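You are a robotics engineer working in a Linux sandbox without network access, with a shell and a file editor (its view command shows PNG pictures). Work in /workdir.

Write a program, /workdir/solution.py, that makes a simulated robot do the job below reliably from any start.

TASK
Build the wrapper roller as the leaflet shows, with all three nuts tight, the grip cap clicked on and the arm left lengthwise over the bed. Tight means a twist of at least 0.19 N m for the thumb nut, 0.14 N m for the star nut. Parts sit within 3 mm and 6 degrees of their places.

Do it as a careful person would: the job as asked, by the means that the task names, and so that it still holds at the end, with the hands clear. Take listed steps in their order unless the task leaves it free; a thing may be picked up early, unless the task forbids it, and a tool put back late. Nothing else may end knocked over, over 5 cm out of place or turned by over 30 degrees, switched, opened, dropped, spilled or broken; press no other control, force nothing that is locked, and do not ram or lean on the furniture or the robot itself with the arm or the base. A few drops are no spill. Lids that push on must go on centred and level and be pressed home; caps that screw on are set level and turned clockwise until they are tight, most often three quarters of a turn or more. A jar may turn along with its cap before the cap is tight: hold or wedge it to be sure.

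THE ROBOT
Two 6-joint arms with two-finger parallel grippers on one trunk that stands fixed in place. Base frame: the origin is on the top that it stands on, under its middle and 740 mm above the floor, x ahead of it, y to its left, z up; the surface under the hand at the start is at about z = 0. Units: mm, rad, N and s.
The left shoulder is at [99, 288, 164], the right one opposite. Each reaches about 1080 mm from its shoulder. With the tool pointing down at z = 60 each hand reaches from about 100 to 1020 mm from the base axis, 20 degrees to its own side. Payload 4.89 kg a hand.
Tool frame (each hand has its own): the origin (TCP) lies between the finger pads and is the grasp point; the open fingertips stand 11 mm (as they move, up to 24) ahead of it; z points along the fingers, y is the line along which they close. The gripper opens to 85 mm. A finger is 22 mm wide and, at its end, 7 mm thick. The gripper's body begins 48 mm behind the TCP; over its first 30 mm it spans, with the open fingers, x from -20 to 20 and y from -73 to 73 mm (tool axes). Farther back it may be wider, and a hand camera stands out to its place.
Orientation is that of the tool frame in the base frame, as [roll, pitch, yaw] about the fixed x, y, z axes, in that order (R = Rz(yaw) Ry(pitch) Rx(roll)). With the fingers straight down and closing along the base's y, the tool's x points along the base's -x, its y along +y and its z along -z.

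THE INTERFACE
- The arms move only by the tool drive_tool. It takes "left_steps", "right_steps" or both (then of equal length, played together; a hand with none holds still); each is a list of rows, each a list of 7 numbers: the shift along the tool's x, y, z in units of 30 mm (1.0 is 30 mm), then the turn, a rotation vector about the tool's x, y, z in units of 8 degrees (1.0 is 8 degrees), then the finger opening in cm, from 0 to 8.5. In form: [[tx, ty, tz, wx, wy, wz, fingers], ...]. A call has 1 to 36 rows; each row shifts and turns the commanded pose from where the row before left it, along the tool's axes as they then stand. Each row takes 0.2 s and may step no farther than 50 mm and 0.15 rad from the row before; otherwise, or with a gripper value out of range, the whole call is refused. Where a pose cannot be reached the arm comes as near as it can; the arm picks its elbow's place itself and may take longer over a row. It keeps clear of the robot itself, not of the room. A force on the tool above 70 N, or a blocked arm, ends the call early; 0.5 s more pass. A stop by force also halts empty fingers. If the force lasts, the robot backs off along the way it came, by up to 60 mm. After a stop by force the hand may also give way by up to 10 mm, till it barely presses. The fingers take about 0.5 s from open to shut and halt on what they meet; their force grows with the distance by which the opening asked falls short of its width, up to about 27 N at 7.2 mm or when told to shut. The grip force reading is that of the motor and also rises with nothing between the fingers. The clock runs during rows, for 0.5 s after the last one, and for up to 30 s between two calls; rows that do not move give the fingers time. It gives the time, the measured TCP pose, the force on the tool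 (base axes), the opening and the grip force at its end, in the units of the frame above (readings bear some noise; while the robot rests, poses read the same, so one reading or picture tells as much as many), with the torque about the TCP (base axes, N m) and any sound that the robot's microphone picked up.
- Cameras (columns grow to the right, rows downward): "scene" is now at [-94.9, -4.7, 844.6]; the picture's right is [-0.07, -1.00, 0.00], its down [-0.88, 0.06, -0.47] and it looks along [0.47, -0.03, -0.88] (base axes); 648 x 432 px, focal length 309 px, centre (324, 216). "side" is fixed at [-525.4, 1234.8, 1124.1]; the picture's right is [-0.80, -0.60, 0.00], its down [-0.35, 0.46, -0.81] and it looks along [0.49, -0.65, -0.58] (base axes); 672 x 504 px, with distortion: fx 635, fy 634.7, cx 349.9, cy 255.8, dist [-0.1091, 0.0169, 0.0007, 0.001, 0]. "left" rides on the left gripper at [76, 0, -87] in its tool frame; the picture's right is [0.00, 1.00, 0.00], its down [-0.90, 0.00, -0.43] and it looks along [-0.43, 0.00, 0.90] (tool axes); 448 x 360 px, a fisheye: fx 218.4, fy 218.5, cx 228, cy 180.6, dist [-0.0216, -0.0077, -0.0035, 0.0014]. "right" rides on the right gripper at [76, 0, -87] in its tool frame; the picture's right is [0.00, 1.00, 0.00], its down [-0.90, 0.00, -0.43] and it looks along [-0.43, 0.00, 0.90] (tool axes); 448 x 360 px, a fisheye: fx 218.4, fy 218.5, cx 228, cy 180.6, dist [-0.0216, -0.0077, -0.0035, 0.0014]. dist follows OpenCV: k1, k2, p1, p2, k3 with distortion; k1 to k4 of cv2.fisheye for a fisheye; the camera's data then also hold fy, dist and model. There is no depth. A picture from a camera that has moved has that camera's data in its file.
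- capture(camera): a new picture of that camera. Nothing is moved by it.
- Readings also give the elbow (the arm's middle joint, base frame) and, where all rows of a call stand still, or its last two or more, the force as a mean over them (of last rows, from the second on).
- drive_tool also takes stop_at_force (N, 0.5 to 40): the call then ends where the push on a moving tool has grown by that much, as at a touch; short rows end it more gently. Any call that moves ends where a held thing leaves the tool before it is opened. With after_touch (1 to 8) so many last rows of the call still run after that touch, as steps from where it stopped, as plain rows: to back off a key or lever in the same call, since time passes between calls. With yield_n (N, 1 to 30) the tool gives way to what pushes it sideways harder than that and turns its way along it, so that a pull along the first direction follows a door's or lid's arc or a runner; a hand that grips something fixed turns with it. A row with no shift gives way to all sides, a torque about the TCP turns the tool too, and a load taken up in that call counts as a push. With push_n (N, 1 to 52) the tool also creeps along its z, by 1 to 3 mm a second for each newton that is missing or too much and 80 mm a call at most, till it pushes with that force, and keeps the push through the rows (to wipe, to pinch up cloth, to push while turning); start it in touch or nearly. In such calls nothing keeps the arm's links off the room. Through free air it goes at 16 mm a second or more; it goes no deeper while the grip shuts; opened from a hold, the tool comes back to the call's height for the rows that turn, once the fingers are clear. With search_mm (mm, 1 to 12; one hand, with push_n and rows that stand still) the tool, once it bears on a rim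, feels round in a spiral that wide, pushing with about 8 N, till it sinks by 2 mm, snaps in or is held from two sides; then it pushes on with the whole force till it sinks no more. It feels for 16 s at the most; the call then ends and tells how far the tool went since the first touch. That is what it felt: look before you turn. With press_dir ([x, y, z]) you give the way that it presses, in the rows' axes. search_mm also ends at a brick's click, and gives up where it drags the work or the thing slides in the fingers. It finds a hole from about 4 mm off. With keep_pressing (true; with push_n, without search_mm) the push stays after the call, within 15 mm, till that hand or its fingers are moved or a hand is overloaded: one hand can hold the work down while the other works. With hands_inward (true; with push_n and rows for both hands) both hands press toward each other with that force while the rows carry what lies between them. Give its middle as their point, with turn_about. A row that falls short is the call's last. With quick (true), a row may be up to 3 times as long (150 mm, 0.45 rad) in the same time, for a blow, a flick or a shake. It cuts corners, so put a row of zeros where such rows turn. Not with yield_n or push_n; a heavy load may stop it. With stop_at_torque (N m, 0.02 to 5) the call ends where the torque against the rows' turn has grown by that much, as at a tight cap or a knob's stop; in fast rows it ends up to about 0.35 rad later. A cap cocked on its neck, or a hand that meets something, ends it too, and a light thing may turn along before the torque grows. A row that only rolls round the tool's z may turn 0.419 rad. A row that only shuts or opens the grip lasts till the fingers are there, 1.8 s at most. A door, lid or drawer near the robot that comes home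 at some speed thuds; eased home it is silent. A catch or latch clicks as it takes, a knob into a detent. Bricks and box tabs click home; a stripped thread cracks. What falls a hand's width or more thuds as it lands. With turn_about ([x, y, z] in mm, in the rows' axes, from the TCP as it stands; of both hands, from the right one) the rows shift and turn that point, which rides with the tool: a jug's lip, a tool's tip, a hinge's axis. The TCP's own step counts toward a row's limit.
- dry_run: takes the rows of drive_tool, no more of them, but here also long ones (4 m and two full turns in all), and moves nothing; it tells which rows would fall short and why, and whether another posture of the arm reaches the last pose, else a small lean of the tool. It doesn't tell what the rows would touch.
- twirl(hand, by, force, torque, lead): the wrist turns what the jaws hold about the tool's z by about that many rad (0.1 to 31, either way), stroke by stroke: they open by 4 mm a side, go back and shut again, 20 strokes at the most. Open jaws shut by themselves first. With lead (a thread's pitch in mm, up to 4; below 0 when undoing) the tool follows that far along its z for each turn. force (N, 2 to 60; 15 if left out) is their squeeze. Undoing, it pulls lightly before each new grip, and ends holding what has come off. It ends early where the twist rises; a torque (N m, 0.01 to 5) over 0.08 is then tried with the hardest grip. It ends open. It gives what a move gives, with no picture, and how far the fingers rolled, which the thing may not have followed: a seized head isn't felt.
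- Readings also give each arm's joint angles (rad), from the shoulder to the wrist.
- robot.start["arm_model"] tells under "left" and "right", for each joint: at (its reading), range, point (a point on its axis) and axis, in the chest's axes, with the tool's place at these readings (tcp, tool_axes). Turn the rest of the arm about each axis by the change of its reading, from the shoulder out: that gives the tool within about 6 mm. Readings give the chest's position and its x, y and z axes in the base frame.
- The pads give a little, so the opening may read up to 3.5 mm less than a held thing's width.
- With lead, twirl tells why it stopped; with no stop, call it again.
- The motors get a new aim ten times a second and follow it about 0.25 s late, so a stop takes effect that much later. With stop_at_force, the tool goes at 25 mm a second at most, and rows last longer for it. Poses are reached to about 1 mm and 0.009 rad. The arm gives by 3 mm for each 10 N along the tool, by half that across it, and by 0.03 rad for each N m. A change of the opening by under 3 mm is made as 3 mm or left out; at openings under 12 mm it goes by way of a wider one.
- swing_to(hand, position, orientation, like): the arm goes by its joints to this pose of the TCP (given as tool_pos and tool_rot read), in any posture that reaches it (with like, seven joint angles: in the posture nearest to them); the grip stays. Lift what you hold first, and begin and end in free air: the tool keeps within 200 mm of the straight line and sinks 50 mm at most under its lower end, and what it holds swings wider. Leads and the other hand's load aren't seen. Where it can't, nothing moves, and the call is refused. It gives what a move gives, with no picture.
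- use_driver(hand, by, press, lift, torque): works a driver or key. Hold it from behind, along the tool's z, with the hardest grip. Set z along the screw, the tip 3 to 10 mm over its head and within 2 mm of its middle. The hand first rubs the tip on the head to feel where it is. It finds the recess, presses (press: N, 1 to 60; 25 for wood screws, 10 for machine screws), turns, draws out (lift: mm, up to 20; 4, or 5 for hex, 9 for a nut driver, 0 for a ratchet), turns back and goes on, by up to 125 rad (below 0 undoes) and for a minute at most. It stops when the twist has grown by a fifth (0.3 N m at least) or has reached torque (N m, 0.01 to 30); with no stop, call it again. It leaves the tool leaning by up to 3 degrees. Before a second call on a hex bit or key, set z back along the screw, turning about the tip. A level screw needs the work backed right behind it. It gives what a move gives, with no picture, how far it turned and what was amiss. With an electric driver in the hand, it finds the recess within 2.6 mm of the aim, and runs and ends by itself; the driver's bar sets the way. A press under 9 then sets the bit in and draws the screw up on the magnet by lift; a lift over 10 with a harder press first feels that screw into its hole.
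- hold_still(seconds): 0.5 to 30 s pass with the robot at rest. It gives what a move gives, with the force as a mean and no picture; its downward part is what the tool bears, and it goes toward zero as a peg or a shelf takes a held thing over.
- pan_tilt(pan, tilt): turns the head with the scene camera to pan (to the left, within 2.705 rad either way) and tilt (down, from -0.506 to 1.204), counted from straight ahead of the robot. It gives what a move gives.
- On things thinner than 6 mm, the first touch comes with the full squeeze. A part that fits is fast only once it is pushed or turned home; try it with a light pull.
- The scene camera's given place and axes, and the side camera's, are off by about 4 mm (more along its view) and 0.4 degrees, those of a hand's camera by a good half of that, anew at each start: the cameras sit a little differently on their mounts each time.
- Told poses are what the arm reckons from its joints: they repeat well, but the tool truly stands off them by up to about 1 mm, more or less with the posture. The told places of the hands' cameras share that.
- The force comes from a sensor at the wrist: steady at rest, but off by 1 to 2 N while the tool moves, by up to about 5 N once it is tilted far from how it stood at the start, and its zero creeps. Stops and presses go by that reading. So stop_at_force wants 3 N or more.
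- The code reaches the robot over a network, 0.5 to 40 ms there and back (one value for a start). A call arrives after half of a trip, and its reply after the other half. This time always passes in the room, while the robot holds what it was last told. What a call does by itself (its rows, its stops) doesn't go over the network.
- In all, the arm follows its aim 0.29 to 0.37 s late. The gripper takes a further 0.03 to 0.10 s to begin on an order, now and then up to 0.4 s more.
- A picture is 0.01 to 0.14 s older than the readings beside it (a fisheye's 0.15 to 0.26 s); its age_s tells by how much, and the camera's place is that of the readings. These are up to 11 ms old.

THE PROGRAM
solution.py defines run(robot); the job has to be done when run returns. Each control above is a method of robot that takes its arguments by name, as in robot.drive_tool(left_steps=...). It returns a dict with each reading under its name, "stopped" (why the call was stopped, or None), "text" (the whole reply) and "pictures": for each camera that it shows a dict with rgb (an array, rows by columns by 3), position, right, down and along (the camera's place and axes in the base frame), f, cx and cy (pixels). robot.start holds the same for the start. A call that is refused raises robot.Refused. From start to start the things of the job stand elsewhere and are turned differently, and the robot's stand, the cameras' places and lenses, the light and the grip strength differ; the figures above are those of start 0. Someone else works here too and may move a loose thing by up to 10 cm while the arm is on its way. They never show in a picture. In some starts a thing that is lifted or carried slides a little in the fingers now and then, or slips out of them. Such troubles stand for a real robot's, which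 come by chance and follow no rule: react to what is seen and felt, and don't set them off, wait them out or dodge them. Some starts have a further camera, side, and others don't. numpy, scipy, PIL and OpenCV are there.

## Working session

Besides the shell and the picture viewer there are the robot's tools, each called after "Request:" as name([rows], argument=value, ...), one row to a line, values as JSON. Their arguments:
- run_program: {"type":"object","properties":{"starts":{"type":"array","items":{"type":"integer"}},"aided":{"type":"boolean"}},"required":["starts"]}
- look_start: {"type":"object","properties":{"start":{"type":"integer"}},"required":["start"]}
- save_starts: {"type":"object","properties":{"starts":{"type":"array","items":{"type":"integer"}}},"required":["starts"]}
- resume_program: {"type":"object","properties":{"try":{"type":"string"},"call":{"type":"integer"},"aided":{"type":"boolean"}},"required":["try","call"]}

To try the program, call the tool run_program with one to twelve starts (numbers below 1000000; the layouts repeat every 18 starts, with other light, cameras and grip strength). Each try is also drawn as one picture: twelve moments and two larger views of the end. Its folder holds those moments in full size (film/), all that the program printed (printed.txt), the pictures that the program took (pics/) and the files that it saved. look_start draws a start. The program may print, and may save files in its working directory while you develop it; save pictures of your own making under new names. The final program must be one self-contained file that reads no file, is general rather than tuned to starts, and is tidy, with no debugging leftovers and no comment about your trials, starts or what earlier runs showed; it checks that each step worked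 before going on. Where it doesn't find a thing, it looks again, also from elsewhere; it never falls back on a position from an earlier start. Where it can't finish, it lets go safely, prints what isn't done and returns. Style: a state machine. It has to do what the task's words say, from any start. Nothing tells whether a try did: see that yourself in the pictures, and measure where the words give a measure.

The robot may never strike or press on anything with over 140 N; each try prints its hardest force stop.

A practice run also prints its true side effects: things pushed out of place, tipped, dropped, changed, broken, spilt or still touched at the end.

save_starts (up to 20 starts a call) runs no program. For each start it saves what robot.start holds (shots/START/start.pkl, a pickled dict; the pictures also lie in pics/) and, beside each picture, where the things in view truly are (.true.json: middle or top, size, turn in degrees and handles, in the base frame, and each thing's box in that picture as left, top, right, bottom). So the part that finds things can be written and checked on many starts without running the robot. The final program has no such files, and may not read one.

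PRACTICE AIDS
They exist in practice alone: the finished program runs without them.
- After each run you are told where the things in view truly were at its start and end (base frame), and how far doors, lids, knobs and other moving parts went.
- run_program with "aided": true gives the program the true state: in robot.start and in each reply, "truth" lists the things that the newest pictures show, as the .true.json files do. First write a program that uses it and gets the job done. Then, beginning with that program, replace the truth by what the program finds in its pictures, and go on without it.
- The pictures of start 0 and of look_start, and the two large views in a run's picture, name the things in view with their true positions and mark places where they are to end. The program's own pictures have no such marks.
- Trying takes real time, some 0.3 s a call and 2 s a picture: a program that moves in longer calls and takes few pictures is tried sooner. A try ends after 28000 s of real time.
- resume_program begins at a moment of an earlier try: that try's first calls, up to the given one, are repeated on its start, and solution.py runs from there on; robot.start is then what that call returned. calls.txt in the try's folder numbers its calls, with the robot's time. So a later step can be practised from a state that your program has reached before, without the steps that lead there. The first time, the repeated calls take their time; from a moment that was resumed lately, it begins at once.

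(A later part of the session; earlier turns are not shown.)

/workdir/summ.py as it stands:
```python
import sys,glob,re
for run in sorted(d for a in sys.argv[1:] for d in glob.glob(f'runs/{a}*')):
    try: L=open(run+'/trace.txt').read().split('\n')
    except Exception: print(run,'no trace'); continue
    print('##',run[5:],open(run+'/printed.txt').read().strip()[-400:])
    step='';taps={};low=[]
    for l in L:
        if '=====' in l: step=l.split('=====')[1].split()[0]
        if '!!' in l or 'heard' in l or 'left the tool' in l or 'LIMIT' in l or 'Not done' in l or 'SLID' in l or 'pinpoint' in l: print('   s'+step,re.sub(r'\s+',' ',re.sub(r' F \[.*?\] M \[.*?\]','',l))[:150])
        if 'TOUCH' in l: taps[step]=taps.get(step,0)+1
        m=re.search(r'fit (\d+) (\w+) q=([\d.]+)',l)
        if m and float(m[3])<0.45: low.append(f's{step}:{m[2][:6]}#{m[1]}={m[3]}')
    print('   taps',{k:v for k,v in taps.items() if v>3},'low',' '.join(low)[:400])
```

Request:
run_program(starts=[100,107,105,96,104,99,102,103,101,92])

```text
start 100: the program ran to its end; ended at 1189 s after 606 calls; force stops 0; side effects: none; picture: runs/040_start100/film.png
truly, at the start (base frame, mm): roller bed middle [414.0, 46.0, 30.0], turned -84.0 degrees; swing arm middle [252.0, 84.0, 61.0], turned -85.0 degrees; brass collar middle [401.0, 308.0, 4.0], turned -104.0 degrees; brass collar middle [206.0, 381.0, 4.0], turned -138.0 degrees; brass collar middle [549.0, 375.0, 4.0], turned -73.0 degrees; bearing block middle [305.0, 498.0, 13.0], turned 166.0 degrees; bearing cover middle [225.0, 289.0, 5.0], turned -127.0 degrees; bearing block middle [424.0, 359.0, 13.0], turned -70.0 degrees; bearing cover middle [552.0, 473.0, 5.0], turned -89.0 degrees;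 dough wiper middle [231.0, -384.0, 13.0], turned 4.0 degrees; steel drum middle [479.0, -329.0, 27.0], turned -1.0 degrees; wooden grip middle [359.0, 363.0, 38.0], turned -157.0 degrees; thumb nut middle [372.0, -206.0, 8.0], turned -3.0 degrees; thumb nut middle [406.0, -264.0, 8.0], turned 18.0 degrees; star nut middle [323.0, -264.0, 9.0], turned 179.0 degrees; grip cap middle [355.0, 449.0, 8.0], turned -23.0 degrees
truly, at the end (base frame, mm): roller bed middle [414.0, 46.0, 30.0], turned -84.0 degrees; swing arm middle [417.0, 55.0, 68.0], turned -84.0 degrees; brass collar middle [399.0, 200.0, 14.0], turned -53.0 degrees; brass collar middle [398.0, 200.0, 44.0], turned -178.0 degrees; brass collar middle [429.0, -88.0, 36.0], turned -165.0 degrees; bearing block middle [405.0, 148.0, 34.0], turned 96.0 degrees; bearing cover middle [404.0, 148.0, 53.0], turned -84.0 degrees; bearing block middle [424.0, -37.0, 34.0], turned -84.0 degrees; bearing cover middle [424.0, -37.0, 53.0], turned 96.0 degrees; dough wiper middle [444.0, 59.0, 45.0], turned 96.0 degrees; steel drum middle [415.0, 55.0, 30.0], turned 6.0 degrees; wooden grip middle [429.0, -89.0, 78.0], turned 150.0 degrees; thumb nut middle [446.0, -35.0, 66.0], turned 53.0 degrees; thumb nut middle [426.0, 150.0, 65.0], turned 129.0 degrees; star nut middle [398.0, 200.0, 57.0], turned -110.0 degrees; grip cap middle [429.0, -89.0, 124.0], turned -95.0 degrees
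calls 606 time 1189.4 todo 0

start 107: the program ran to its end; ended at 1299 s after 632 calls; force stops 0; side effects: none; picture: runs/040_start107/film.png
truly, at the start (base frame, mm): roller bed middle [413.0, 34.0, 30.0], turned -94.0 degrees; swing arm middle [236.0, 33.0, 61.0], turned -86.0 degrees; brass collar middle [500.0, 382.0, 4.0], turned 2.0 degrees; brass collar middle [133.0, 299.0, 4.0], turned -112.0 degrees; brass collar middle [172.0, 235.0, 4.0], turned 164.0 degrees; bearing block middle [510.0, 279.0, 13.0], turned 142.0 degrees; bearing cover middle [341.0, 486.0, 5.0], turned -17.0 degrees; bearing block middle [338.0, 408.0, 13.0], turned -9.0 degrees; bearing cover middle [524.0, 332.0, 5.0], turned -109.0 degrees; dough wiper middle [102.0, -263.0, 13.0], turned 26.0 degrees; steel drum middle [547.0, -304.0, 27.0], turned -20.0 degrees; wooden grip middle [235.0, 510.0, 38.0], turned 158.0 degrees; thumb nut middle [266.0, -165.0, 8.0], turned -77.0 degrees; thumb nut middle [410.0, -200.0, 8.0], turned -113.0 degrees; star nut middle [490.0, -454.0, 9.0], turned -92.0 degrees; grip cap middle [414.0, 325.0, 8.0], turned 27.0 degrees
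truly, at the end (base frame, mm): roller bed middle [413.0, 34.0, 30.0], turned -94.0 degrees; swing arm middle [417.0, 43.0, 68.0], turned -94.0 degrees; brass collar middle [425.0, 188.0, 44.0], turned -78.0 degrees; brass collar middle [404.0, -101.0, 36.0], turned -116.0 degrees; brass collar middle [425.0, 188.0, 14.0], turned -178.0 degrees; bearing block middle [421.0, 137.0, 34.0], turned 86.0 degrees; bearing cover middle [407.0, -49.0, 53.0], turned -94.0 degrees; bearing block middle [407.0, -49.0, 34.0], turned -94.0 degrees; bearing cover middle [421.0, 136.0, 53.0], turned 87.0 degrees; dough wiper middle [444.0, 41.0, 45.0], turned 86.0 degrees; steel drum middle [415.0, 44.0, 30.0], turned -5.0 degrees; wooden grip middle [403.0, -101.0, 78.0], turned 48.0 degrees; thumb nut middle [443.0, 135.0, 65.0], turned 10.0 degrees; thumb nut middle [429.0, -51.0, 66.0], turned -50.0 degrees; star nut middle [425.0, 189.0, 57.0], turned 67.0 degrees; grip cap middle [403.0, -101.0, 124.0], turned -20.0 degrees
calls 632 time 1298.9 todo 0

start 105: the program ran to its end; ended at 1270 s after 617 calls; force stops 0; side effects: none; picture: runs/040_start105/film.png
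truly, at the start (base frame, mm): roller bed middle [400.0, -270.0, 30.0], turned -89.0 degrees; swing arm middle [221.0, -274.0, 61.0], turned -79.0 degrees; brass collar middle [345.0, 117.0, 4.0], turned -80.0 degrees; brass collar middle [474.0, -5.0, 4.0], turned 34.0 degrees; brass collar middle [563.0, 96.0, 4.0], turned 83.0 degrees; bearing block middle [76.0, -98.0, 13.0], turned 62.0 degrees; bearing cover middle [60.0, -162.0, 5.0], turned 177.0 degrees; bearing block middle [476.0, 144.0, 13.0], turned 63.0 degrees; bearing cover middle [261.0, -18.0, 5.0], turned 1.0 degrees; dough wiper middle [274.0, -593.0, 13.0], turned -50.0 degrees; steel drum middle [534.0, -604.0, 27.0], turned -15.0 degrees; wooden grip middle [399.0, 44.0, 38.0], turned 23.0 degrees; thumb nut middle [420.0, -518.0, 8.0], turned -82.0 degrees; thumb nut middle [453.0, -598.0, 8.0], turned -167.0 degrees; star nut middle [323.0, -691.0, 9.0], turned 174.0 degrees; grip cap middle [246.0, 168.0, 8.0], turned -112.0 degrees
truly, at the end (base frame, mm): roller bed middle [400.0, -270.0, 30.0], turned -89.0 degrees; swing arm middle [403.0, -261.0, 68.0], turned -89.0 degrees; brass collar middle [398.0, -115.0, 14.0], turned -139.0 degrees; brass collar middle [402.0, -406.0, 36.0], turned -36.0 degrees; brass collar middle [397.0, -116.0, 44.0], turned 63.0 degrees; bearing block middle [401.0, -353.0, 34.0], turned 91.0 degrees; bearing cover middle [398.0, -167.0, 53.0], turned -90.0 degrees; bearing block middle [398.0, -167.0, 34.0], turned 91.0 degrees; bearing cover middle [401.0, -353.0, 53.0], turned -89.0 degrees; dough wiper middle [430.0, -260.0, 45.0], turned 91.0 degrees; steel drum middle [400.0, -260.0, 30.0], turned -179.0 degrees; wooden grip middle [403.0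, -406.0, 78.0], turned -37.0 degrees; thumb nut middle [423.0, -353.0, 66.0], turned 14.0 degrees; thumb nut middle [420.0, -167.0, 65.0], turned -76.0 degrees; star nut middle [397.0, -115.0, 57.0], turned 5.0 degrees; grip cap middle [402.0, -405.0, 124.0], turned 106.0 degrees
calls 617 time 1270.5 todo 0

start 96: the program ran to its end; ended at 1177 s after 598 calls; force stops 0; side effects: none; picture: runs/040_start96/film.png
truly, at the start (base frame, mm): roller bed middle [365.0, -10.0, 30.0], turned -90.0 degrees; swing arm middle [211.0, 2.0, 61.0], turned -88.0 degrees; brass collar middle [243.0, 256.0, 4.0], turned -148.0 degrees; brass collar middle [527.0, 319.0, 4.0], turned 50.0 degrees; brass collar middle [315.0, 404.0, 4.0], turned 23.0 degrees; bearing block middle [135.0, -18.0, 13.0], turned -105.0 degrees; bearing cover middle [418.0, 300.0, 5.0], turned -143.0 degrees; bearing block middle [389.0, 238.0, 13.0], turned -76.0 degrees; bearing cover middle [583.0, 390.0, 5.0], turned -19.0 degrees; dough wiper middle [43.0, -133.0, 13.0], turned -37.0 degrees; steel drum middle [419.0, -356.0, 27.0], turned -3.0 degrees; wooden grip middle [256.0, 349.0, 38.0], turned 66.0 degrees; thumb nut middle [300.0, -270.0, 8.0], turned 1.0 degrees; thumb nut middle [351.0, -313.0, 8.0], turned -146.0 degrees; star nut middle [312.0, -439.0, 9.0], turned -33.0 degrees; grip cap middle [219.0, 195.0, 8.0], turned 70.0 degrees
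truly, at the end (base frame, mm): roller bed middle [365.0, -10.0, 30.0], turned -90.0 degrees; swing arm middle [368.0, -2.0, 68.0], turned -90.0 degrees; brass collar middle [366.0, 145.0, 14.0], turned -119.0 degrees; brass collar middle [367.0, -146.0, 36.0], turned -56.0 degrees; brass collar middle [365.0, 145.0, 44.0], turned -37.0 degrees; bearing block middle [366.0, -93.0, 34.0], turned -90.0 degrees; bearing cover middle [365.0, 92.0, 53.0], turned 91.0 degrees; bearing block middle [366.0, 93.0, 34.0], turned -90.0 degrees; bearing cover middle [365.0, -94.0, 53.0], turned -91.0 degrees; dough wiper middle [396.0, -1.0, 45.0], turned -90.0 degrees; steel drum middle [366.0, 0.0, 30.0], turned 0.0 degrees; wooden grip middle [365.0, -145.0, 78.0], turned 24.0 degrees; thumb nut middle [387.0, 93.0, 65.0], turned 98.0 degrees; thumb nut middle [388.0, -93.0, 66.0], turned -79.0 degrees; star nut middle [365.0, 145.0, 57.0], turned 118.0 degrees; grip cap middle [366.0, -146.0, 124.0], turned 26.0 degrees
calls 598 time 1176.6 todo 0

start 104: the program ran to its end; ended at 1298 s after 661 calls; force stops 0; side effects: none; picture: runs/040_start104/film.png
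truly, at the start (base frame, mm): roller bed middle [302.0, -53.0, 30.0], turned -92.0 degrees; swing arm middle [133.0, -94.0, 61.0], turned -83.0 degrees; brass collar middle [141.0, 105.0, 4.0], turned -96.0 degrees; brass collar middle [98.0, 213.0, 4.0], turned -130.0 degrees; brass collar middle [331.0, 420.0, 4.0], turned -94.0 degrees; bearing block middle [35.0, 125.0, 13.0], turned -119.0 degrees; bearing cover middle [247.0, 374.0, 5.0], turned 103.0 degrees; bearing block middle [293.0, 187.0, 13.0], turned -143.0 degrees; bearing cover middle [358.0, 277.0, 5.0], turned -54.0 degrees; dough wiper middle [283.0, -462.0, 13.0], turned -32.0 degrees; steel drum middle [429.0, -410.0, 27.0], turned 19.0 degrees; wooden grip middle [474.0, 334.0, 38.0], turned 61.0 degrees; thumb nut middle [230.0, -363.0, 8.0], turned -100.0 degrees; thumb nut middle [172.0, -324.0, 8.0], turned -135.0 degrees; star nut middle [150.0, -508.0, 9.0], turned 90.0 degrees; grip cap middle [22.0, 262.0, 8.0], turned -123.0 degrees
truly, at the end (base frame, mm): roller bed middle [302.0, -53.0, 30.0], turned -92.0 degrees; swing arm middle [304.0, -44.0, 68.0], turned -92.0 degrees; brass collar middle [307.0, 102.0, 14.0], turned -38.0 degrees; brass collar middle [295.0, -187.0, 36.0], turned -101.0 degrees; brass collar middle [307.0, 102.0, 44.0], turned 154.0 degrees; bearing block middle [297.0, -136.0, 34.0], turned -92.0 degrees; bearing cover middle [305.0, 49.0, 53.0], turned 87.0 degrees; bearing block middle [305.0, 50.0, 34.0], turned -92.0 degrees; bearing cover middle [297.0, -136.0, 53.0], turned -92.0 degrees; dough wiper middle [332.0, -45.0, 45.0], turned 87.0 degrees; steel drum middle [301.0, -42.0, 30.0], turned 178.0 degrees; wooden grip middle [294.0,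 -188.0, 78.0], turned 47.0 degrees; thumb nut middle [327.0, 49.0, 65.0], turned -20.0 degrees; thumb nut middle [319.0, -137.0, 66.0], turned -93.0 degrees; star nut middle [307.0, 102.0, 57.0], turned -115.0 degrees; grip cap middle [295.0, -188.0, 124.0], turned -179.0 degrees
calls 661 time 1297.8 todo 0

start 99: the program ran to its end; ended at 1289 s after 642 calls; force stops 0; side effects: none; picture: runs/040_start99/film.png
truly, at the start (base frame, mm): roller bed middle [422.0, -13.0, 30.0], turned -87.0 degrees; swing arm middle [263.0, -75.0, 61.0], turned -92.0 degrees; brass collar middle [217.0, 244.0, 4.0], turned 8.0 degrees; brass collar middle [534.0, 346.0, 4.0], turned -23.0 degrees; brass collar middle [214.0, 126.0, 4.0], turned 24.0 degrees; bearing block middle [161.0, 53.0, 13.0], turned 154.0 degrees; bearing cover middle [393.0, 444.0, 5.0], turned -151.0 degrees; bearing block middle [450.0, 256.0, 13.0], turned 68.0 degrees; bearing cover middle [240.0, 315.0, 5.0], turned -145.0 degrees; dough wiper middle [262.0, -372.0, 13.0], turned -7.0 degrees; steel drum middle [501.0, -409.0, 27.0], turned -1.0 degrees; wooden grip middle [399.0, 237.0, 38.0], turned -146.0 degrees; thumb nut middle [409.0, -321.0, 8.0], turned 139.0 degrees; thumb nut middle [482.0, -275.0, 8.0], turned -86.0 degrees; star nut middle [208.0, -444.0, 9.0], turned -143.0 degrees; grip cap middle [324.0, 409.0, 8.0], turned -107.0 degrees
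truly, at the end (base frame, mm): roller bed middle [422.0, -13.0, 30.0], turned -87.0 degrees; swing arm middle [425.0, -4.0, 68.0], turned -87.0 degrees; brass collar middle [415.0, 141.0, 14.0], turned -7.0 degrees; brass collar middle [429.0, -149.0, 36.0], turned -122.0 degrees; brass collar middle [414.0, 141.0, 44.0], turned 24.0 degrees; bearing block middle [427.0, -96.0, 34.0], turned 93.0 degrees; bearing cover middle [426.0, -96.0, 53.0], turned 92.0 degrees; bearing block middle [418.0, 90.0, 34.0], turned 93.0 degrees; bearing cover middle [417.0, 90.0, 53.0], turned -87.0 degrees; dough wiper middle [452.0, -2.0, 45.0], turned 93.0 degrees; steel drum middle [422.0, -3.0, 30.0], turned 3.0 degrees; wooden grip middle [428.0, -148.0, 78.0], turned 175.0 degrees; thumb nut middle [439.0, 91.0, 65.0], turned -74.0 degrees; thumb nut middle [448.0, -95.0, 66.0], turned -17.0 degrees; star nut middle [415.0, 142.0, 57.0], turned -65.0 degrees; grip cap middle [429.0, -148.0, 124.0], turned 180.0 degrees
calls 642 time 1288.9 todo 0

start 102: the program ran to its end; ended at 1211 s after 579 calls; force stops 0; side effects: none; picture: runs/040_start102/film.png
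truly, at the start (base frame, mm): roller bed middle [366.0, -92.0, 30.0], turned -94.0 degrees; swing arm middle [224.0, -94.0, 61.0], turned -89.0 degrees; brass collar middle [63.0, -60.0, 4.0], turned 72.0 degrees; brass collar middle [507.0, 151.0, 4.0], turned -41.0 degrees; brass collar middle [379.0, 390.0, 4.0], turned -128.0 degrees; bearing block middle [385.0, 338.0, 13.0], turned 8.0 degrees; bearing cover middle [497.0, 203.0, 5.0], turned -94.0 degrees; bearing block middle [293.0, 238.0, 13.0], turned 58.0 degrees; bearing cover middle [468.0, 341.0, 5.0], turned -175.0 degrees; dough wiper middle [97.0, -254.0, 13.0], turned 17.0 degrees; steel drum middle [389.0, -477.0, 27.0], turned 12.0 degrees; wooden grip middle [201.0, 377.0, 38.0], turned -65.0 degrees; thumb nut middle [292.0, -336.0, 8.0], turned -52.0 degrees; thumb nut middle [377.0, -329.0, 8.0], turned -96.0 degrees; star nut middle [314.0, -446.0, 9.0], turned -10.0 degrees; grip cap middle [59.0, 86.0, 8.0], turned -136.0 degrees
truly, at the end (base frame, mm): roller bed middle [366.0, -92.0, 30.0], turned -94.0 degrees; swing arm middle [370.0, -83.0, 68.0], turned -94.0 degrees; brass collar middle [377.0, 63.0, 44.0], turned -173.0 degrees; brass collar middle [359.0, -227.0, 36.0], turned -180.0 degrees; brass collar middle [376.0, 63.0, 14.0], turned 123.0 degrees; bearing block middle [374.0, 11.0, 34.0], turned 86.0 degrees; bearing cover middle [361.0, -174.0, 53.0], turned -94.0 degrees; bearing block middle [362.0, -175.0, 34.0], turned 86.0 degrees; bearing cover middle [374.0, 12.0, 53.0], turned 87.0 degrees; dough wiper middle [398.0, -84.0, 45.0], turned 86.0 degrees; steel drum middle [369.0, -83.0, 30.0], turned 176.0 degrees; wooden grip middle [359.0, -227.0, 78.0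], turned 169.0 degrees; thumb nut middle [395.0, 10.0, 65.0], turned 57.0 degrees; thumb nut middle [383.0, -176.0, 66.0], turned -5.0 degrees; star nut middle [376.0, 62.0, 57.0], turned 56.0 degrees; grip cap middle [358.0, -227.0, 124.0], turned 178.0 degrees
calls 579 time 1211.0 todo 0

start 103: the program ran to its end; ended at 1145 s after 550 calls; force stops 0; side effects: none; picture: runs/040_start103/film.png
truly, at the start (base frame, mm): roller bed middle [406.0, -55.0, 30.0], turned -94.0 degrees; swing arm middle [250.0, -95.0, 61.0], turned -93.0 degrees; brass collar middle [339.0, 301.0, 4.0], turned 32.0 degrees; brass collar middle [271.0, 214.0, 4.0], turned -170.0 degrees; brass collar middle [335.0, 240.0, 4.0], turned -29.0 degrees; bearing block middle [399.0, 376.0, 13.0], turned -84.0 degrees; bearing cover middle [479.0, 214.0, 5.0], turned 12.0 degrees; bearing block middle [626.0, 230.0, 13.0], turned 20.0 degrees; bearing cover middle [508.0, 429.0, 5.0], turned 141.0 degrees; dough wiper middle [248.0, -381.0, 13.0], turned 35.0 degrees; steel drum middle [452.0, -380.0, 27.0], turned 2.0 degrees; wooden grip middle [406.0, 243.0, 38.0], turned -5.0 degrees; thumb nut middle [342.0, -306.0, 8.0], turned 107.0 degrees; thumb nut middle [358.0, -354.0, 8.0], turned -100.0 degrees; star nut middle [381.0, -415.0, 9.0], turned -75.0 degrees; grip cap middle [370.0, 181.0, 8.0], turned -65.0 degrees
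truly, at the end (base frame, mm): roller bed middle [406.0, -55.0, 30.0], turned -94.0 degrees; swing arm middle [410.0, -46.0, 68.0], turned -94.0 degrees; brass collar middle [416.0, 100.0, 44.0], turned 13.0 degrees; brass collar middle [416.0, 99.0, 14.0], turned -178.0 degrees; brass collar middle [399.0, -189.0, 36.0], turned 29.0 degrees; bearing block middle [414.0, 48.0, 34.0], turned -94.0 degrees; bearing cover middle [414.0, 47.0, 53.0], turned -94.0 degrees; bearing cover middle [402.0, -138.0, 53.0], turned 87.0 degrees; dough wiper middle [438.0, -47.0, 45.0], turned 86.0 degrees; steel drum middle [408.0, -44.0, 30.0], turned -4.0 degrees; wooden grip middle [397.0, -190.0, 78.0], turned -53.0 degrees; thumb nut middle [435.0, 46.0, 65.0], turned -128.0 degrees; thumb nut middle [423.0, -139.0, 66.0], turned -22.0 degrees; star nut middle [416.0, 100.0, 57.0], turned 1.0 degrees; grip cap middle [398.0, -190.0, 124.0], turned -128.0 degrees; short divider middle [428.0, 630.0, 22.0], turned -90.0 degrees
calls 550 time 1144.8 todo 0

start 101: the program ran to its end; ended at 1109 s after 554 calls; force stops 0; side effects: none; picture: runs/040_start101/film.png
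truly, at the start (base frame, mm): roller bed middle [424.0, -254.0, 30.0], turned -89.0 degrees; swing arm middle [224.0, -295.0, 61.0], turned -75.0 degrees; brass collar middle [646.0, 25.0, 4.0], turned 133.0 degrees; brass collar middle [229.0, -79.0, 4.0], turned 136.0 degrees; brass collar middle [332.0, 91.0, 4.0], turned -144.0 degrees; bearing block middle [483.0, -8.0, 13.0], turned -79.0 degrees; bearing cover middle [274.0, 31.0, 5.0], turned -8.0 degrees; bearing block middle [506.0, 74.0, 13.0], turned 26.0 degrees; bearing cover middle [282.0, 147.0, 5.0], turned -73.0 degrees; dough wiper middle [257.0, -647.0, 13.0], turned 74.0 degrees; steel drum middle [540.0, -601.0, 27.0], turned -24.0 degrees; wooden grip middle [363.0, 202.0, 38.0], turned 176.0 degrees; thumb nut middle [314.0, -506.0, 8.0], turned 114.0 degrees; thumb nut middle [257.0, -496.0, 8.0], turned -81.0 degrees; star nut middle [428.0, -652.0, 9.0], turned -15.0 degrees; grip cap middle [119.0, 137.0, 8.0], turned -79.0 degrees
truly, at the end (base frame, mm): roller bed middle [424.0, -254.0, 30.0], turned -89.0 degrees; swing arm middle [428.0, -244.0, 68.0], turned -88.0 degrees; brass collar middle [429.0, -388.0, 36.0], turned -35.0 degrees; brass collar middle [421.0, -98.0, 14.0], turned 122.0 degrees; brass collar middle [420.0, -98.0, 44.0], turned -142.0 degrees; bearing block middle [428.0, -336.0, 34.0], turned -88.0 degrees; bearing cover middle [427.0, -337.0, 53.0], turned -88.0 degrees; bearing block middle [422.0, -150.0, 34.0], turned -88.0 degrees; bearing cover middle [421.0, -150.0, 53.0], turned -89.0 degrees; dough wiper middle [455.0, -243.0, 45.0], turned -88.0 degrees; steel drum middle [426.0, -242.0, 30.0], turned -178.0 degrees; wooden grip middle [429.0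, -389.0, 78.0], turned 98.0 degrees; thumb nut middle [444.0, -150.0, 65.0], turned -133.0 degrees; thumb nut middle [450.0, -336.0, 66.0], turned 21.0 degrees; star nut middle [420.0, -99.0, 57.0], turned 125.0 degrees; grip cap middle [429.0, -388.0, 124.0], turned -167.0 degrees
calls 554 time 1109.4 todo 0

start 92: the program ran to its end; ended at 1137 s after 582 calls; force stops 0; side effects: none; picture: runs/040_start92/film.png
truly, at the start (base frame, mm): roller bed middle [419.0, 27.0, 30.0], turned 87.0 degrees; swing arm middle [257.0, 104.0, 61.0], turned -94.0 degrees; brass collar middle [135.0, 288.0, 4.0], turned -68.0 degrees; brass collar middle [644.0, 293.0, 4.0], turned -80.0 degrees; brass collar middle [386.0, 288.0, 4.0], turned -95.0 degrees; bearing block middle [467.0, 282.0, 13.0], turned 82.0 degrees; bearing cover middle [512.0, 361.0, 5.0], turned -171.0 degrees; bearing block middle [252.0, 335.0, 13.0], turned 168.0 degrees; bearing cover middle [445.0, 489.0, 5.0], turned 84.0 degrees; dough wiper middle [225.0, -419.0, 13.0], turned 148.0 degrees; steel drum middle [546.0, -289.0, 27.0], turned -32.0 degrees; wooden grip middle [399.0, 364.0, 38.0], turned 95.0 degrees; thumb nut middle [426.0, -280.0, 8.0], turned -4.0 degrees; thumb nut middle [345.0, -306.0, 8.0], turned -73.0 degrees; star nut middle [375.0, -416.0, 9.0], turned 167.0 degrees; grip cap middle [195.0, 407.0, 8.0], turned 144.0 degrees
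truly, at the end (base frame, mm): roller bed middle [419.0, 27.0, 30.0], turned 86.0 degrees; swing arm middle [414.0, 18.0, 68.0], turned 87.0 degrees; brass collar middle [409.0, -128.0, 44.0], turned -102.0 degrees; brass collar middle [426.0, 162.0, 36.0], turned -148.0 degrees; brass collar middle [409.0, -127.0, 14.0], turned 154.0 degrees; bearing block middle [422.0, 110.0, 34.0], turned 87.0 degrees; bearing cover middle [422.0, 110.0, 53.0], turned 87.0 degrees; bearing block middle [412.0, -75.0, 34.0], turned -93.0 degrees; bearing cover middle [411.0, -76.0, 53.0], turned -93.0 degrees; dough wiper middle [387.0, 19.0, 45.0], turned -93.0 degrees; steel drum middle [416.0, 17.0, 30.0], turned -3.0 degrees; wooden grip middle [426.0, 162.0, 78.0], turned 62.0 degrees; thumb nut middle [401.0, 111.0, 66.0], turned 103.0 degrees; thumb nut middle [390.0, -75.0, 65.0], turned 15.0 degrees; star nut middle [409.0, -128.0, 57.0], turned -66.0 degrees; grip cap middle [426.0, 162.0, 124.0], turned 5.0 degrees
calls 582 time 1136.6 todo 0
```

```bash
cd /workdir; python3 summ.py 040_ | head -150; ls -d */ | head -80
```

```text
## 040_start100 calls 606 time 1189.4 todo 0
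   s5 248 437 !! Setback the fingers closed to 0 mm on the bearing block
   s5 260 454 pinpoint 3 12 ('bearing block', array([427.43, 415.87, 13.25]), array([0., 0., 1.]))
   s12 523 1029 SLID [-1.62 -1.01 -0. ]
   s14 576 1137 l drive 20 {'force': 25} [435.5, -89.2, 154.9] w 0.0 row 14: TOUCH {'heard': 'snap'}
   taps {'5': 9} low s4:check_#34=0.38 s5:check_#48=0.33
## 040_start101 calls 554 time 1109.4 todo 0
   s14 540 1088 r drive 20 {'force': 25} [430.7, -388.5, 155.4] w 0.0 row 13: TOUCH {'heard': 'snap'}
   taps {} low s4:check_#35=0.38 s10:check_#82=0.42
## 040_start102 calls 579 time 1211.0 todo 0
   s1 107 164 SLID [ 0.46 -0.57 1.11]
   s2 137 217 !! Setback the fingers closed to 0 mm on the collar
   s2 143 224 pinpoint 1 2 ('collar', array([133.66, 0.04, 4. ]), array([0., 0., 1.]))
   s14 561 1178 l drive 20 {'force': 25} [359.0, -227.3, 154.9] w 0.0 row 14: TOUCH {'heard': 'snap'}
   taps {'14': 4} low s5:check_#45=0.44 s7:pick#59=0.35 s10:check_#84=0.41 s11:check_#92=0.36
## 040_start103 calls 550 time 1144.8 todo 0
   s14 524 1103 r drive 20 {'force': 25} [411.2, -189.6, 155.3] w 0.0 row 13: TOUCH {'heard': 'snap'}
   taps {'1': 4} low s7:pick#57=0.40 s10:check_#82=0.39
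## 040_start104 calls 661 time 1297.8 todo 0
   s7 380 662 SLID [ 0.41 -0.07 -2.37]
   s11 515 955 SLID [ 0.4 1.37 -0. ]
   s14 640 1258 SLID [1.34 0.33 0. ]
   s14 647 1275 r drive 20 {'force': 40} [300.1, -186.8, 155.1] w 0.0 row 17: TOUCH {'heard': 'snap'}
   taps {} low s4:check_#36=0.40 s5:check_#46=0.38 s7:pick#61=0.40 s7:check_#62=0.42
## 040_start105 calls 617 time 1270.5 todo 0
   s1 111 172 SLID [1.9 0.89 0.71]
   s1 115 177 SLID [-0.62 0.24 -1.77]
   s12 464 979 SLID [-1.33 -0.38 0. ]
   s14 509 1068 r drive 36 [278.7, 98.0, 76.9] w 0.0 row 7: the held thing left the tool [cmd=meas] 
   s14 509 1068 !! Setback something has slipped out of the right hand
   s14 524 1099 pinpoint 3 9 ('cap', array([259.49, 138.46, 5.8 ]), array([ 0., -0., -1.]))
   s14 570 1183 r drive 7 [360.0, 90.5, 59.7] w 0.0 row 7: the held thing left the tool [cmd=meas] 
   s14 570 1183 !! Setback something has slipped out of the right hand
   s14 584 1209 pinpoint 3 9 ('cap', array([362.07, 91.18, 5.8 ]), array([ 0., -0., 1.]))
   s14 605 1253 r drive 20 {'force': 25} [403.8, -405.5, 155.4] w 0.0 row 14: TOUCH {'heard': 'snap'}
   taps {} low s4:check_#35=0.38 s7:check_#58=0.42
## 040_start107 calls 632 time 1298.9 todo 0
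   s14 548 1136 l drive 20 {'force': 25} [408.9, -100.8, 155.2] w 0.0 row 15: TOUCH {'heard': 'snap'}
   taps {'3': 4} low s5:check_#45=0.41
## 040_start92 calls 582 time 1136.6 todo 0
   s7 297 550 SLID [-1. 0.01 -3.42]
   s10 356 647 SLID [1.37 0.03 0. ]
   s14 570 1119 l drive 20 {'force': 25} [426.1, 161.8, 154.9] w 0.0 row 15: TOUCH {'heard': 'snap'}
   taps {'4': 4} low s4:check_#35=0.43
## 040_start96 calls 598 time 1176.6 todo 0
   s9 340 608 pinpoint 3 9 ('cover', array([583.17, 390.52, 5. ]), array([ 0., -0., 1.]))
   s14 570 1130 r drive 20 {'force': 25} [374.3, -145.4, 155.3] w 0.0 row 13: TOUCH {'heard': 'snap'}
   taps {'9': 4} low s7:pick#58=0.44
## 040_start99 calls 642 time 1288.9 todo 0
   s1 110 167 SLID [3.22 0.13 0.45]
   s1 120 185 SLID [0.31 0.11 3.91]
   s9 362 653 SLID [ 0. 0.01 -1.6 ]
   s10 380 682 r drive 7 [408.7, -319.9, 59.5] w 0.0 row 5: the held thing left the tool [cmd=meas] 
   s10 380 682 !! Setback something has slipped out of the right hand
   s10 392 698 pinpoint 3 12 ('thumb nut', array([ 409.66, -320.32, 7.5 ]), array([ 0., -0., 1.]))
   s10 402 715 r drive 7 [408.9, -320.7, 60.3] w 0.0 row 6: the held thing left the tool [cmd=meas] 
   s10 402 715 !! Setback something has slipped out of the right hand
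   s10 414 731 pinpoint 3 12 ('thumb nut', array([ 400.97, -318.45, 7.5 ]), array([-0., -0., 1.]))
   s14 614 1237 l drive 20 {'force': 40} [438.8, -148.0, 155.3] w 0.0 row 16: TOUCH {'heard': 'snap'}
   taps {'14': 4} low s3:check_#27=0.35 s7:check_#61=0.38
dev/
pics/
runs/
shots/
src/
src_bak_025/
src_bak_029/
src_bak_031/
src_bak_032/
src_bak_037/
src_bak_040/
start0/
v/
```

```bash
cd /workdir; ls runs/040_start105; cat runs/040_start105/printed.txt | tail -30; grep -h -i "twirl\|torque" runs/040_start105/*.txt | head -40
```

```text
calls.txt
film
film.png
fit001.jpg
fit002.jpg
fit003.jpg
fit004.jpg
fit005.jpg
fit006.jpg
fit007.jpg
fit008.jpg
fit009.jpg
fit010.jpg
fit011.jpg
fit012.jpg
fit013.jpg
fit014.jpg
fit015.jpg
fit016.jpg
fit017.jpg
fit018.jpg
fit019.jpg
fit020.jpg
fit021.jpg
fit022.jpg
fit023.jpg
fit024.jpg
fit025.jpg
fit026.jpg
fit027.jpg
fit028.jpg
fit029.jpg
fit030.jpg
fit031.jpg
fit032.jpg
fit033.jpg
fit034.jpg
fit035.jpg
fit036.jpg
fit037.jpg
fit038.jpg
fit039.jpg
fit040.jpg
fit041.jpg
fit042.jpg
fit043.jpg
fit044.jpg
fit045.jpg
fit046.jpg
fit047.jpg
fit048.jpg
fit049.jpg
fit050.jpg
fit051.jpg
fit052.jpg
fit053.jpg
fit054.jpg
fit055.jpg
fit056.jpg
fit057.jpg
fit058.jpg
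fit059.jpg
fit060.jpg
fit061.jpg
fit062.jpg
fit063.jpg
fit064.jpg
fit065.jpg
fit066.jpg
fit067.jpg
fit068.jpg
fit069.jpg
fit070.jpg
fit071.jpg
fit072.jpg
fit073.jpg
fit074.jpg
fit075.jpg
fit076.jpg
fit077.jpg
fit078.jpg
fit079.jpg
fit080.jpg
fit081.jpg
fit082.jpg
fit083.jpg
fit084.jpg
fit085.jpg
fit086.jpg
fit087.jpg
fit088.jpg
fit089.jpg
fit090.jpg
fit091.jpg
fit092.jpg
fit093.jpg
fit094.jpg
fit095.jpg
fit096.jpg
fit097.jpg
fit098.jpg
fit099.jpg
fit100.jpg
fit101.jpg
fit102.jpg
fit103.jpg
fit104.jpg
fit105.jpg
fit106.jpg
fit107.jpg
fit108.jpg
fit109.jpg
fit110.jpg
fit111.jpg
fit112.jpg
fit113.jpg
fit114.jpg
fit115.jpg
fit116.jpg
fit117.jpg
fit118.jpg
fit119.jpg
fit120.jpg
fit121.jpg
fit122.jpg
fit123.jpg
fit124.jpg
fit125.jpg
fit126.jpg
fit127.jpg
fit128.jpg
fit129.jpg
fit130.jpg
fit131.jpg
fit132.jpg
pics
printed.txt
snaps.pkl
solution.py
trace.txt
calls 617 time 1270.5 todo 0
173   287    r drive 35 {'torque': 0.1} [397.4, -114.7, 85.0] F [0.21, 1.57, 0.17] M [-0.02, -0.17, 0.03] w 31.1  
176   298    r drive 14 {'torque': 0.12} [397.4, -114.9, 84.1] F [-1.62, -0.67, -0.23] M [0.2, -0.26, -0.01] w 29.7  
179   307    r drive 14 {'torque': 0.12} [397.3, -114.7, 82.9] F [1.22, 2.74, -0.01] M [0.19, -0.18, 0.02] w 31.6  
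182   317    r drive 14 {'torque': 0.12} [397.4, -115.2, 82.1] F [1.73, -2.11, 0.06] M [0.01, -0.34, 0.03] w 31.9  
185   328    r drive 14 {'torque': 0.12} [397.5, -114.3, 81.2] F [0.66, 3.1, -0.14] M [0.18, -0.15, 0.04] w 29.7  
188   339    r drive 14 {'torque': 0.12} [397.5, -114.5, 80.5] F [-0.55, -0.11, -0.74] M [0.01, -0.16, 0.0] w 31.9  
191   350    r drive 14 {'torque': 0.12} [397.2, -114.7, 79.0] F [-0.2, -0.21, -0.6] M [0.04, -0.21, 0.03] w 31.6  
194   368    r drive 35 {'torque': 0.1} [397.2, -114.7, 78.5] F [-0.31, -0.26, -0.19] M [0.06, -0.05, 0.02] w 29.7  
197   381    r drive 35 {'torque': 0.1} [397.3, -115.2, 78.3] F [-0.2, 0.1, 0.1] M [0.01, -0.03, -0.11] w 31.6 row 33: the torque grew by the amount asked [cmd=meas] 
200   393    r drive 35 {'torque': np.float64(0.2480380446476755)} [397.4, -115.1, 78.3] F [-0.5, -0.3, -0.2] M [0.09, -0.02, -0.25] w 30.0 row 18: the torque grew by the amount asked [cmd=meas] 
203   398    r drive 35 {'torque': 0.23800000000000002} [397.5, -115.0, 77.8] F [-0.6, -0.1, 0.5] M [0.05, -0.11, -0.2] w 31.6 row 3: the torque grew by the amount asked [cmd=meas] 
345   645    r drive 35 {'torque': 0.1} [419.8, -166.3, 92.1] F [0.1, -0.72, -0.23] M [0.09, -0.01, 0.04] w 24.9  
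348   656    r drive 14 {'torque': 0.12} [419.3, -166.9, 91.4] F [-0.94, -0.14, -0.44] M [0.07, 0.1, 0.03] w 26.3  
351   666    r drive 14 {'torque': 0.12} [419.7, -166.4, 91.0] F [-0.71, -0.51, -0.72] M [0.05, -0.05, 0.04] w 26.3  
354   675    r drive 14 {'torque': 0.12} [419.6, -166.4, 90.4] F [-0.07, -0.83, -0.74] M [0.14, 0.06, 0.04] w 24.9  
357   685    r drive 14 {'torque': 0.12} [419.2, -166.7, 89.8] F [-0.74, 0.42, -0.73] M [0.04, -0.02, 0.03] w 24.9  
360   694    r drive 14 {'torque': 0.12} [419.8, -166.5, 88.5] F [1.15, -0.21, -0.58] M [0.01, 0.06, 0.02] w 26.0  
363   712    r drive 35 {'torque': 0.1} [419.5, -166.3, 88.3] F [3.98, 1.69, -0.82] M [0.17, -0.07, 0.05] w 26.3  
366   726    r drive 35 {'torque': 0.1} [419.7, -166.5, 87.7] F [-1.31, 1.31, -0.59] M [0.0, 0.15, 0.02] w 24.4  
369   739    r drive 35 {'torque': 0.1} [419.7, -165.8, 86.8] F [-0.29, 0.07, -0.84] M [-0.02, -0.09, 0.04] w 24.9  
372   748    r drive 35 {'torque': 0.1} [419.3, -166.3, 86.5] F [0.7, 0.3, -1.0] M [-0.1, 0.05, -0.07] w 24.9 row 8: the torque grew by the amount asked [cmd=meas] 
375   756    r drive 35 {'torque': 0.323} [419.5, -166.3, 86.5] F [-0.3, 0.1, -0.9] M [0.01, -0.05, -0.04] w 24.9 row 8: the torque grew by the amount asked [cmd=meas] 
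378   762    r drive 35 {'torque': 0.323} [419.4, -166.2, 86.4] F [-0.4, -0.2, 0.2] M [0.06, -0.03, -0.22] w 24.4 row 9: the torque grew by the amount asked [cmd=meas] 
400   805    r drive 22 {'torque': 0.1} [422.9, -352.2, 92.5] F [0.3, 0.49, -0.7] M [-0.06, -0.04, 0.04] w 24.9  
403   812    r drive 10 {'torque': 0.12} [422.4, -352.6, 92.2] F [-1.65, 2.09, -0.81] M [0.01, 0.07, 0.05] w 24.4  
406   821    r drive 10 {'torque': 0.12} [422.5, -352.1, 91.6] F [-0.07, 0.18, -0.99] M [-0.02, -0.08, 0.03] w 24.9  
409   831    r drive 10 {'torque': 0.12} [422.1, -352.1, 91.7] F [-0.64, -0.09, -0.94] M [0.06, -0.12, 0.03] w 24.9  
412   839    r drive 10 {'torque': 0.12} [422.4, -352.1, 91.8] F [-0.19, 0.98, -0.67] M [-0.11, -0.07, 0.03] w 24.9  
415   847    r drive 10 {'torque': 0.12} [422.7, -352.1, 90.9] F [-0.95, 1.15, -0.53] M [-0.05, 0.1, 0.02] w 24.9  
418   855    r drive 10 {'torque': 0.12} [422.4, -352.1, 90.6] F [-0.35, 0.08, -1.09] M [0.05, -0.12, 0.04] w 24.9  
421   862    r drive 10 {'torque': 0.12} [422.6, -352.0, 90.1] F [0.1, 0.71, -0.69] M [-0.09, -0.06, 0.03] w 24.9  
424   870    r drive 10 {'torque': 0.12} [422.6, -352.0, 89.2] F [-0.12, 0.39, -0.9] M [-0.05, -0.1, 0.03] w 24.9  
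427   878    r drive 10 {'torque': 0.12} [422.7, -352.0, 89.4] F [-0.06, 0.46, -1.12] M [0.0, -0.05, 0.03] w 24.9  
430   890    r drive 22 {'torque': 0.1} [422.8, -351.9, 89.4] F [0.27, 0.04, -1.22] M [0.01, -0.03, 0.05] w 24.9  
433   901    r drive 22 {'torque': 0.1} [422.8, -352.1, 88.1] F [0.73, -0.19, -0.91] M [0.01, 0.04, 0.04] w 24.9  
436   914    r drive 22 {'torque': 0.1} [422.5, -352.1, 88.4] F [0.0, -0.09, -0.88] M [0.0, -0.02, 0.04] w 24.9  
439   925    r drive 22 {'torque': 0.1} [422.3, -351.7, 88.0] F [0.49, 0.45, -0.92] M [-0.05, 0.08, 0.03] w 24.9  
442   936    r drive 22 {'torque': 0.1} [422.6, -351.8, 87.5] F [0.32, -0.42, -1.1] M [-0.01, 0.0, 0.04] w 24.9  
445   947    r drive 22 {'torque': 0.1} [422.0, -351.9, 87.2] F [0.1, 0.1, -0.8] M [-0.05, 0.01, -0.08] w 24.9 row 19: the torque grew by the amount asked [cmd=meas] 
448   955    r drive 35 {'torque': 0.323} [422.3, -352.0, 87.0] F [0.5, -0.1, -1.3] M [0.02, 0.06, -0.09] w 24.9 row 9: the torque grew by the amount asked [cmd=meas] 
```

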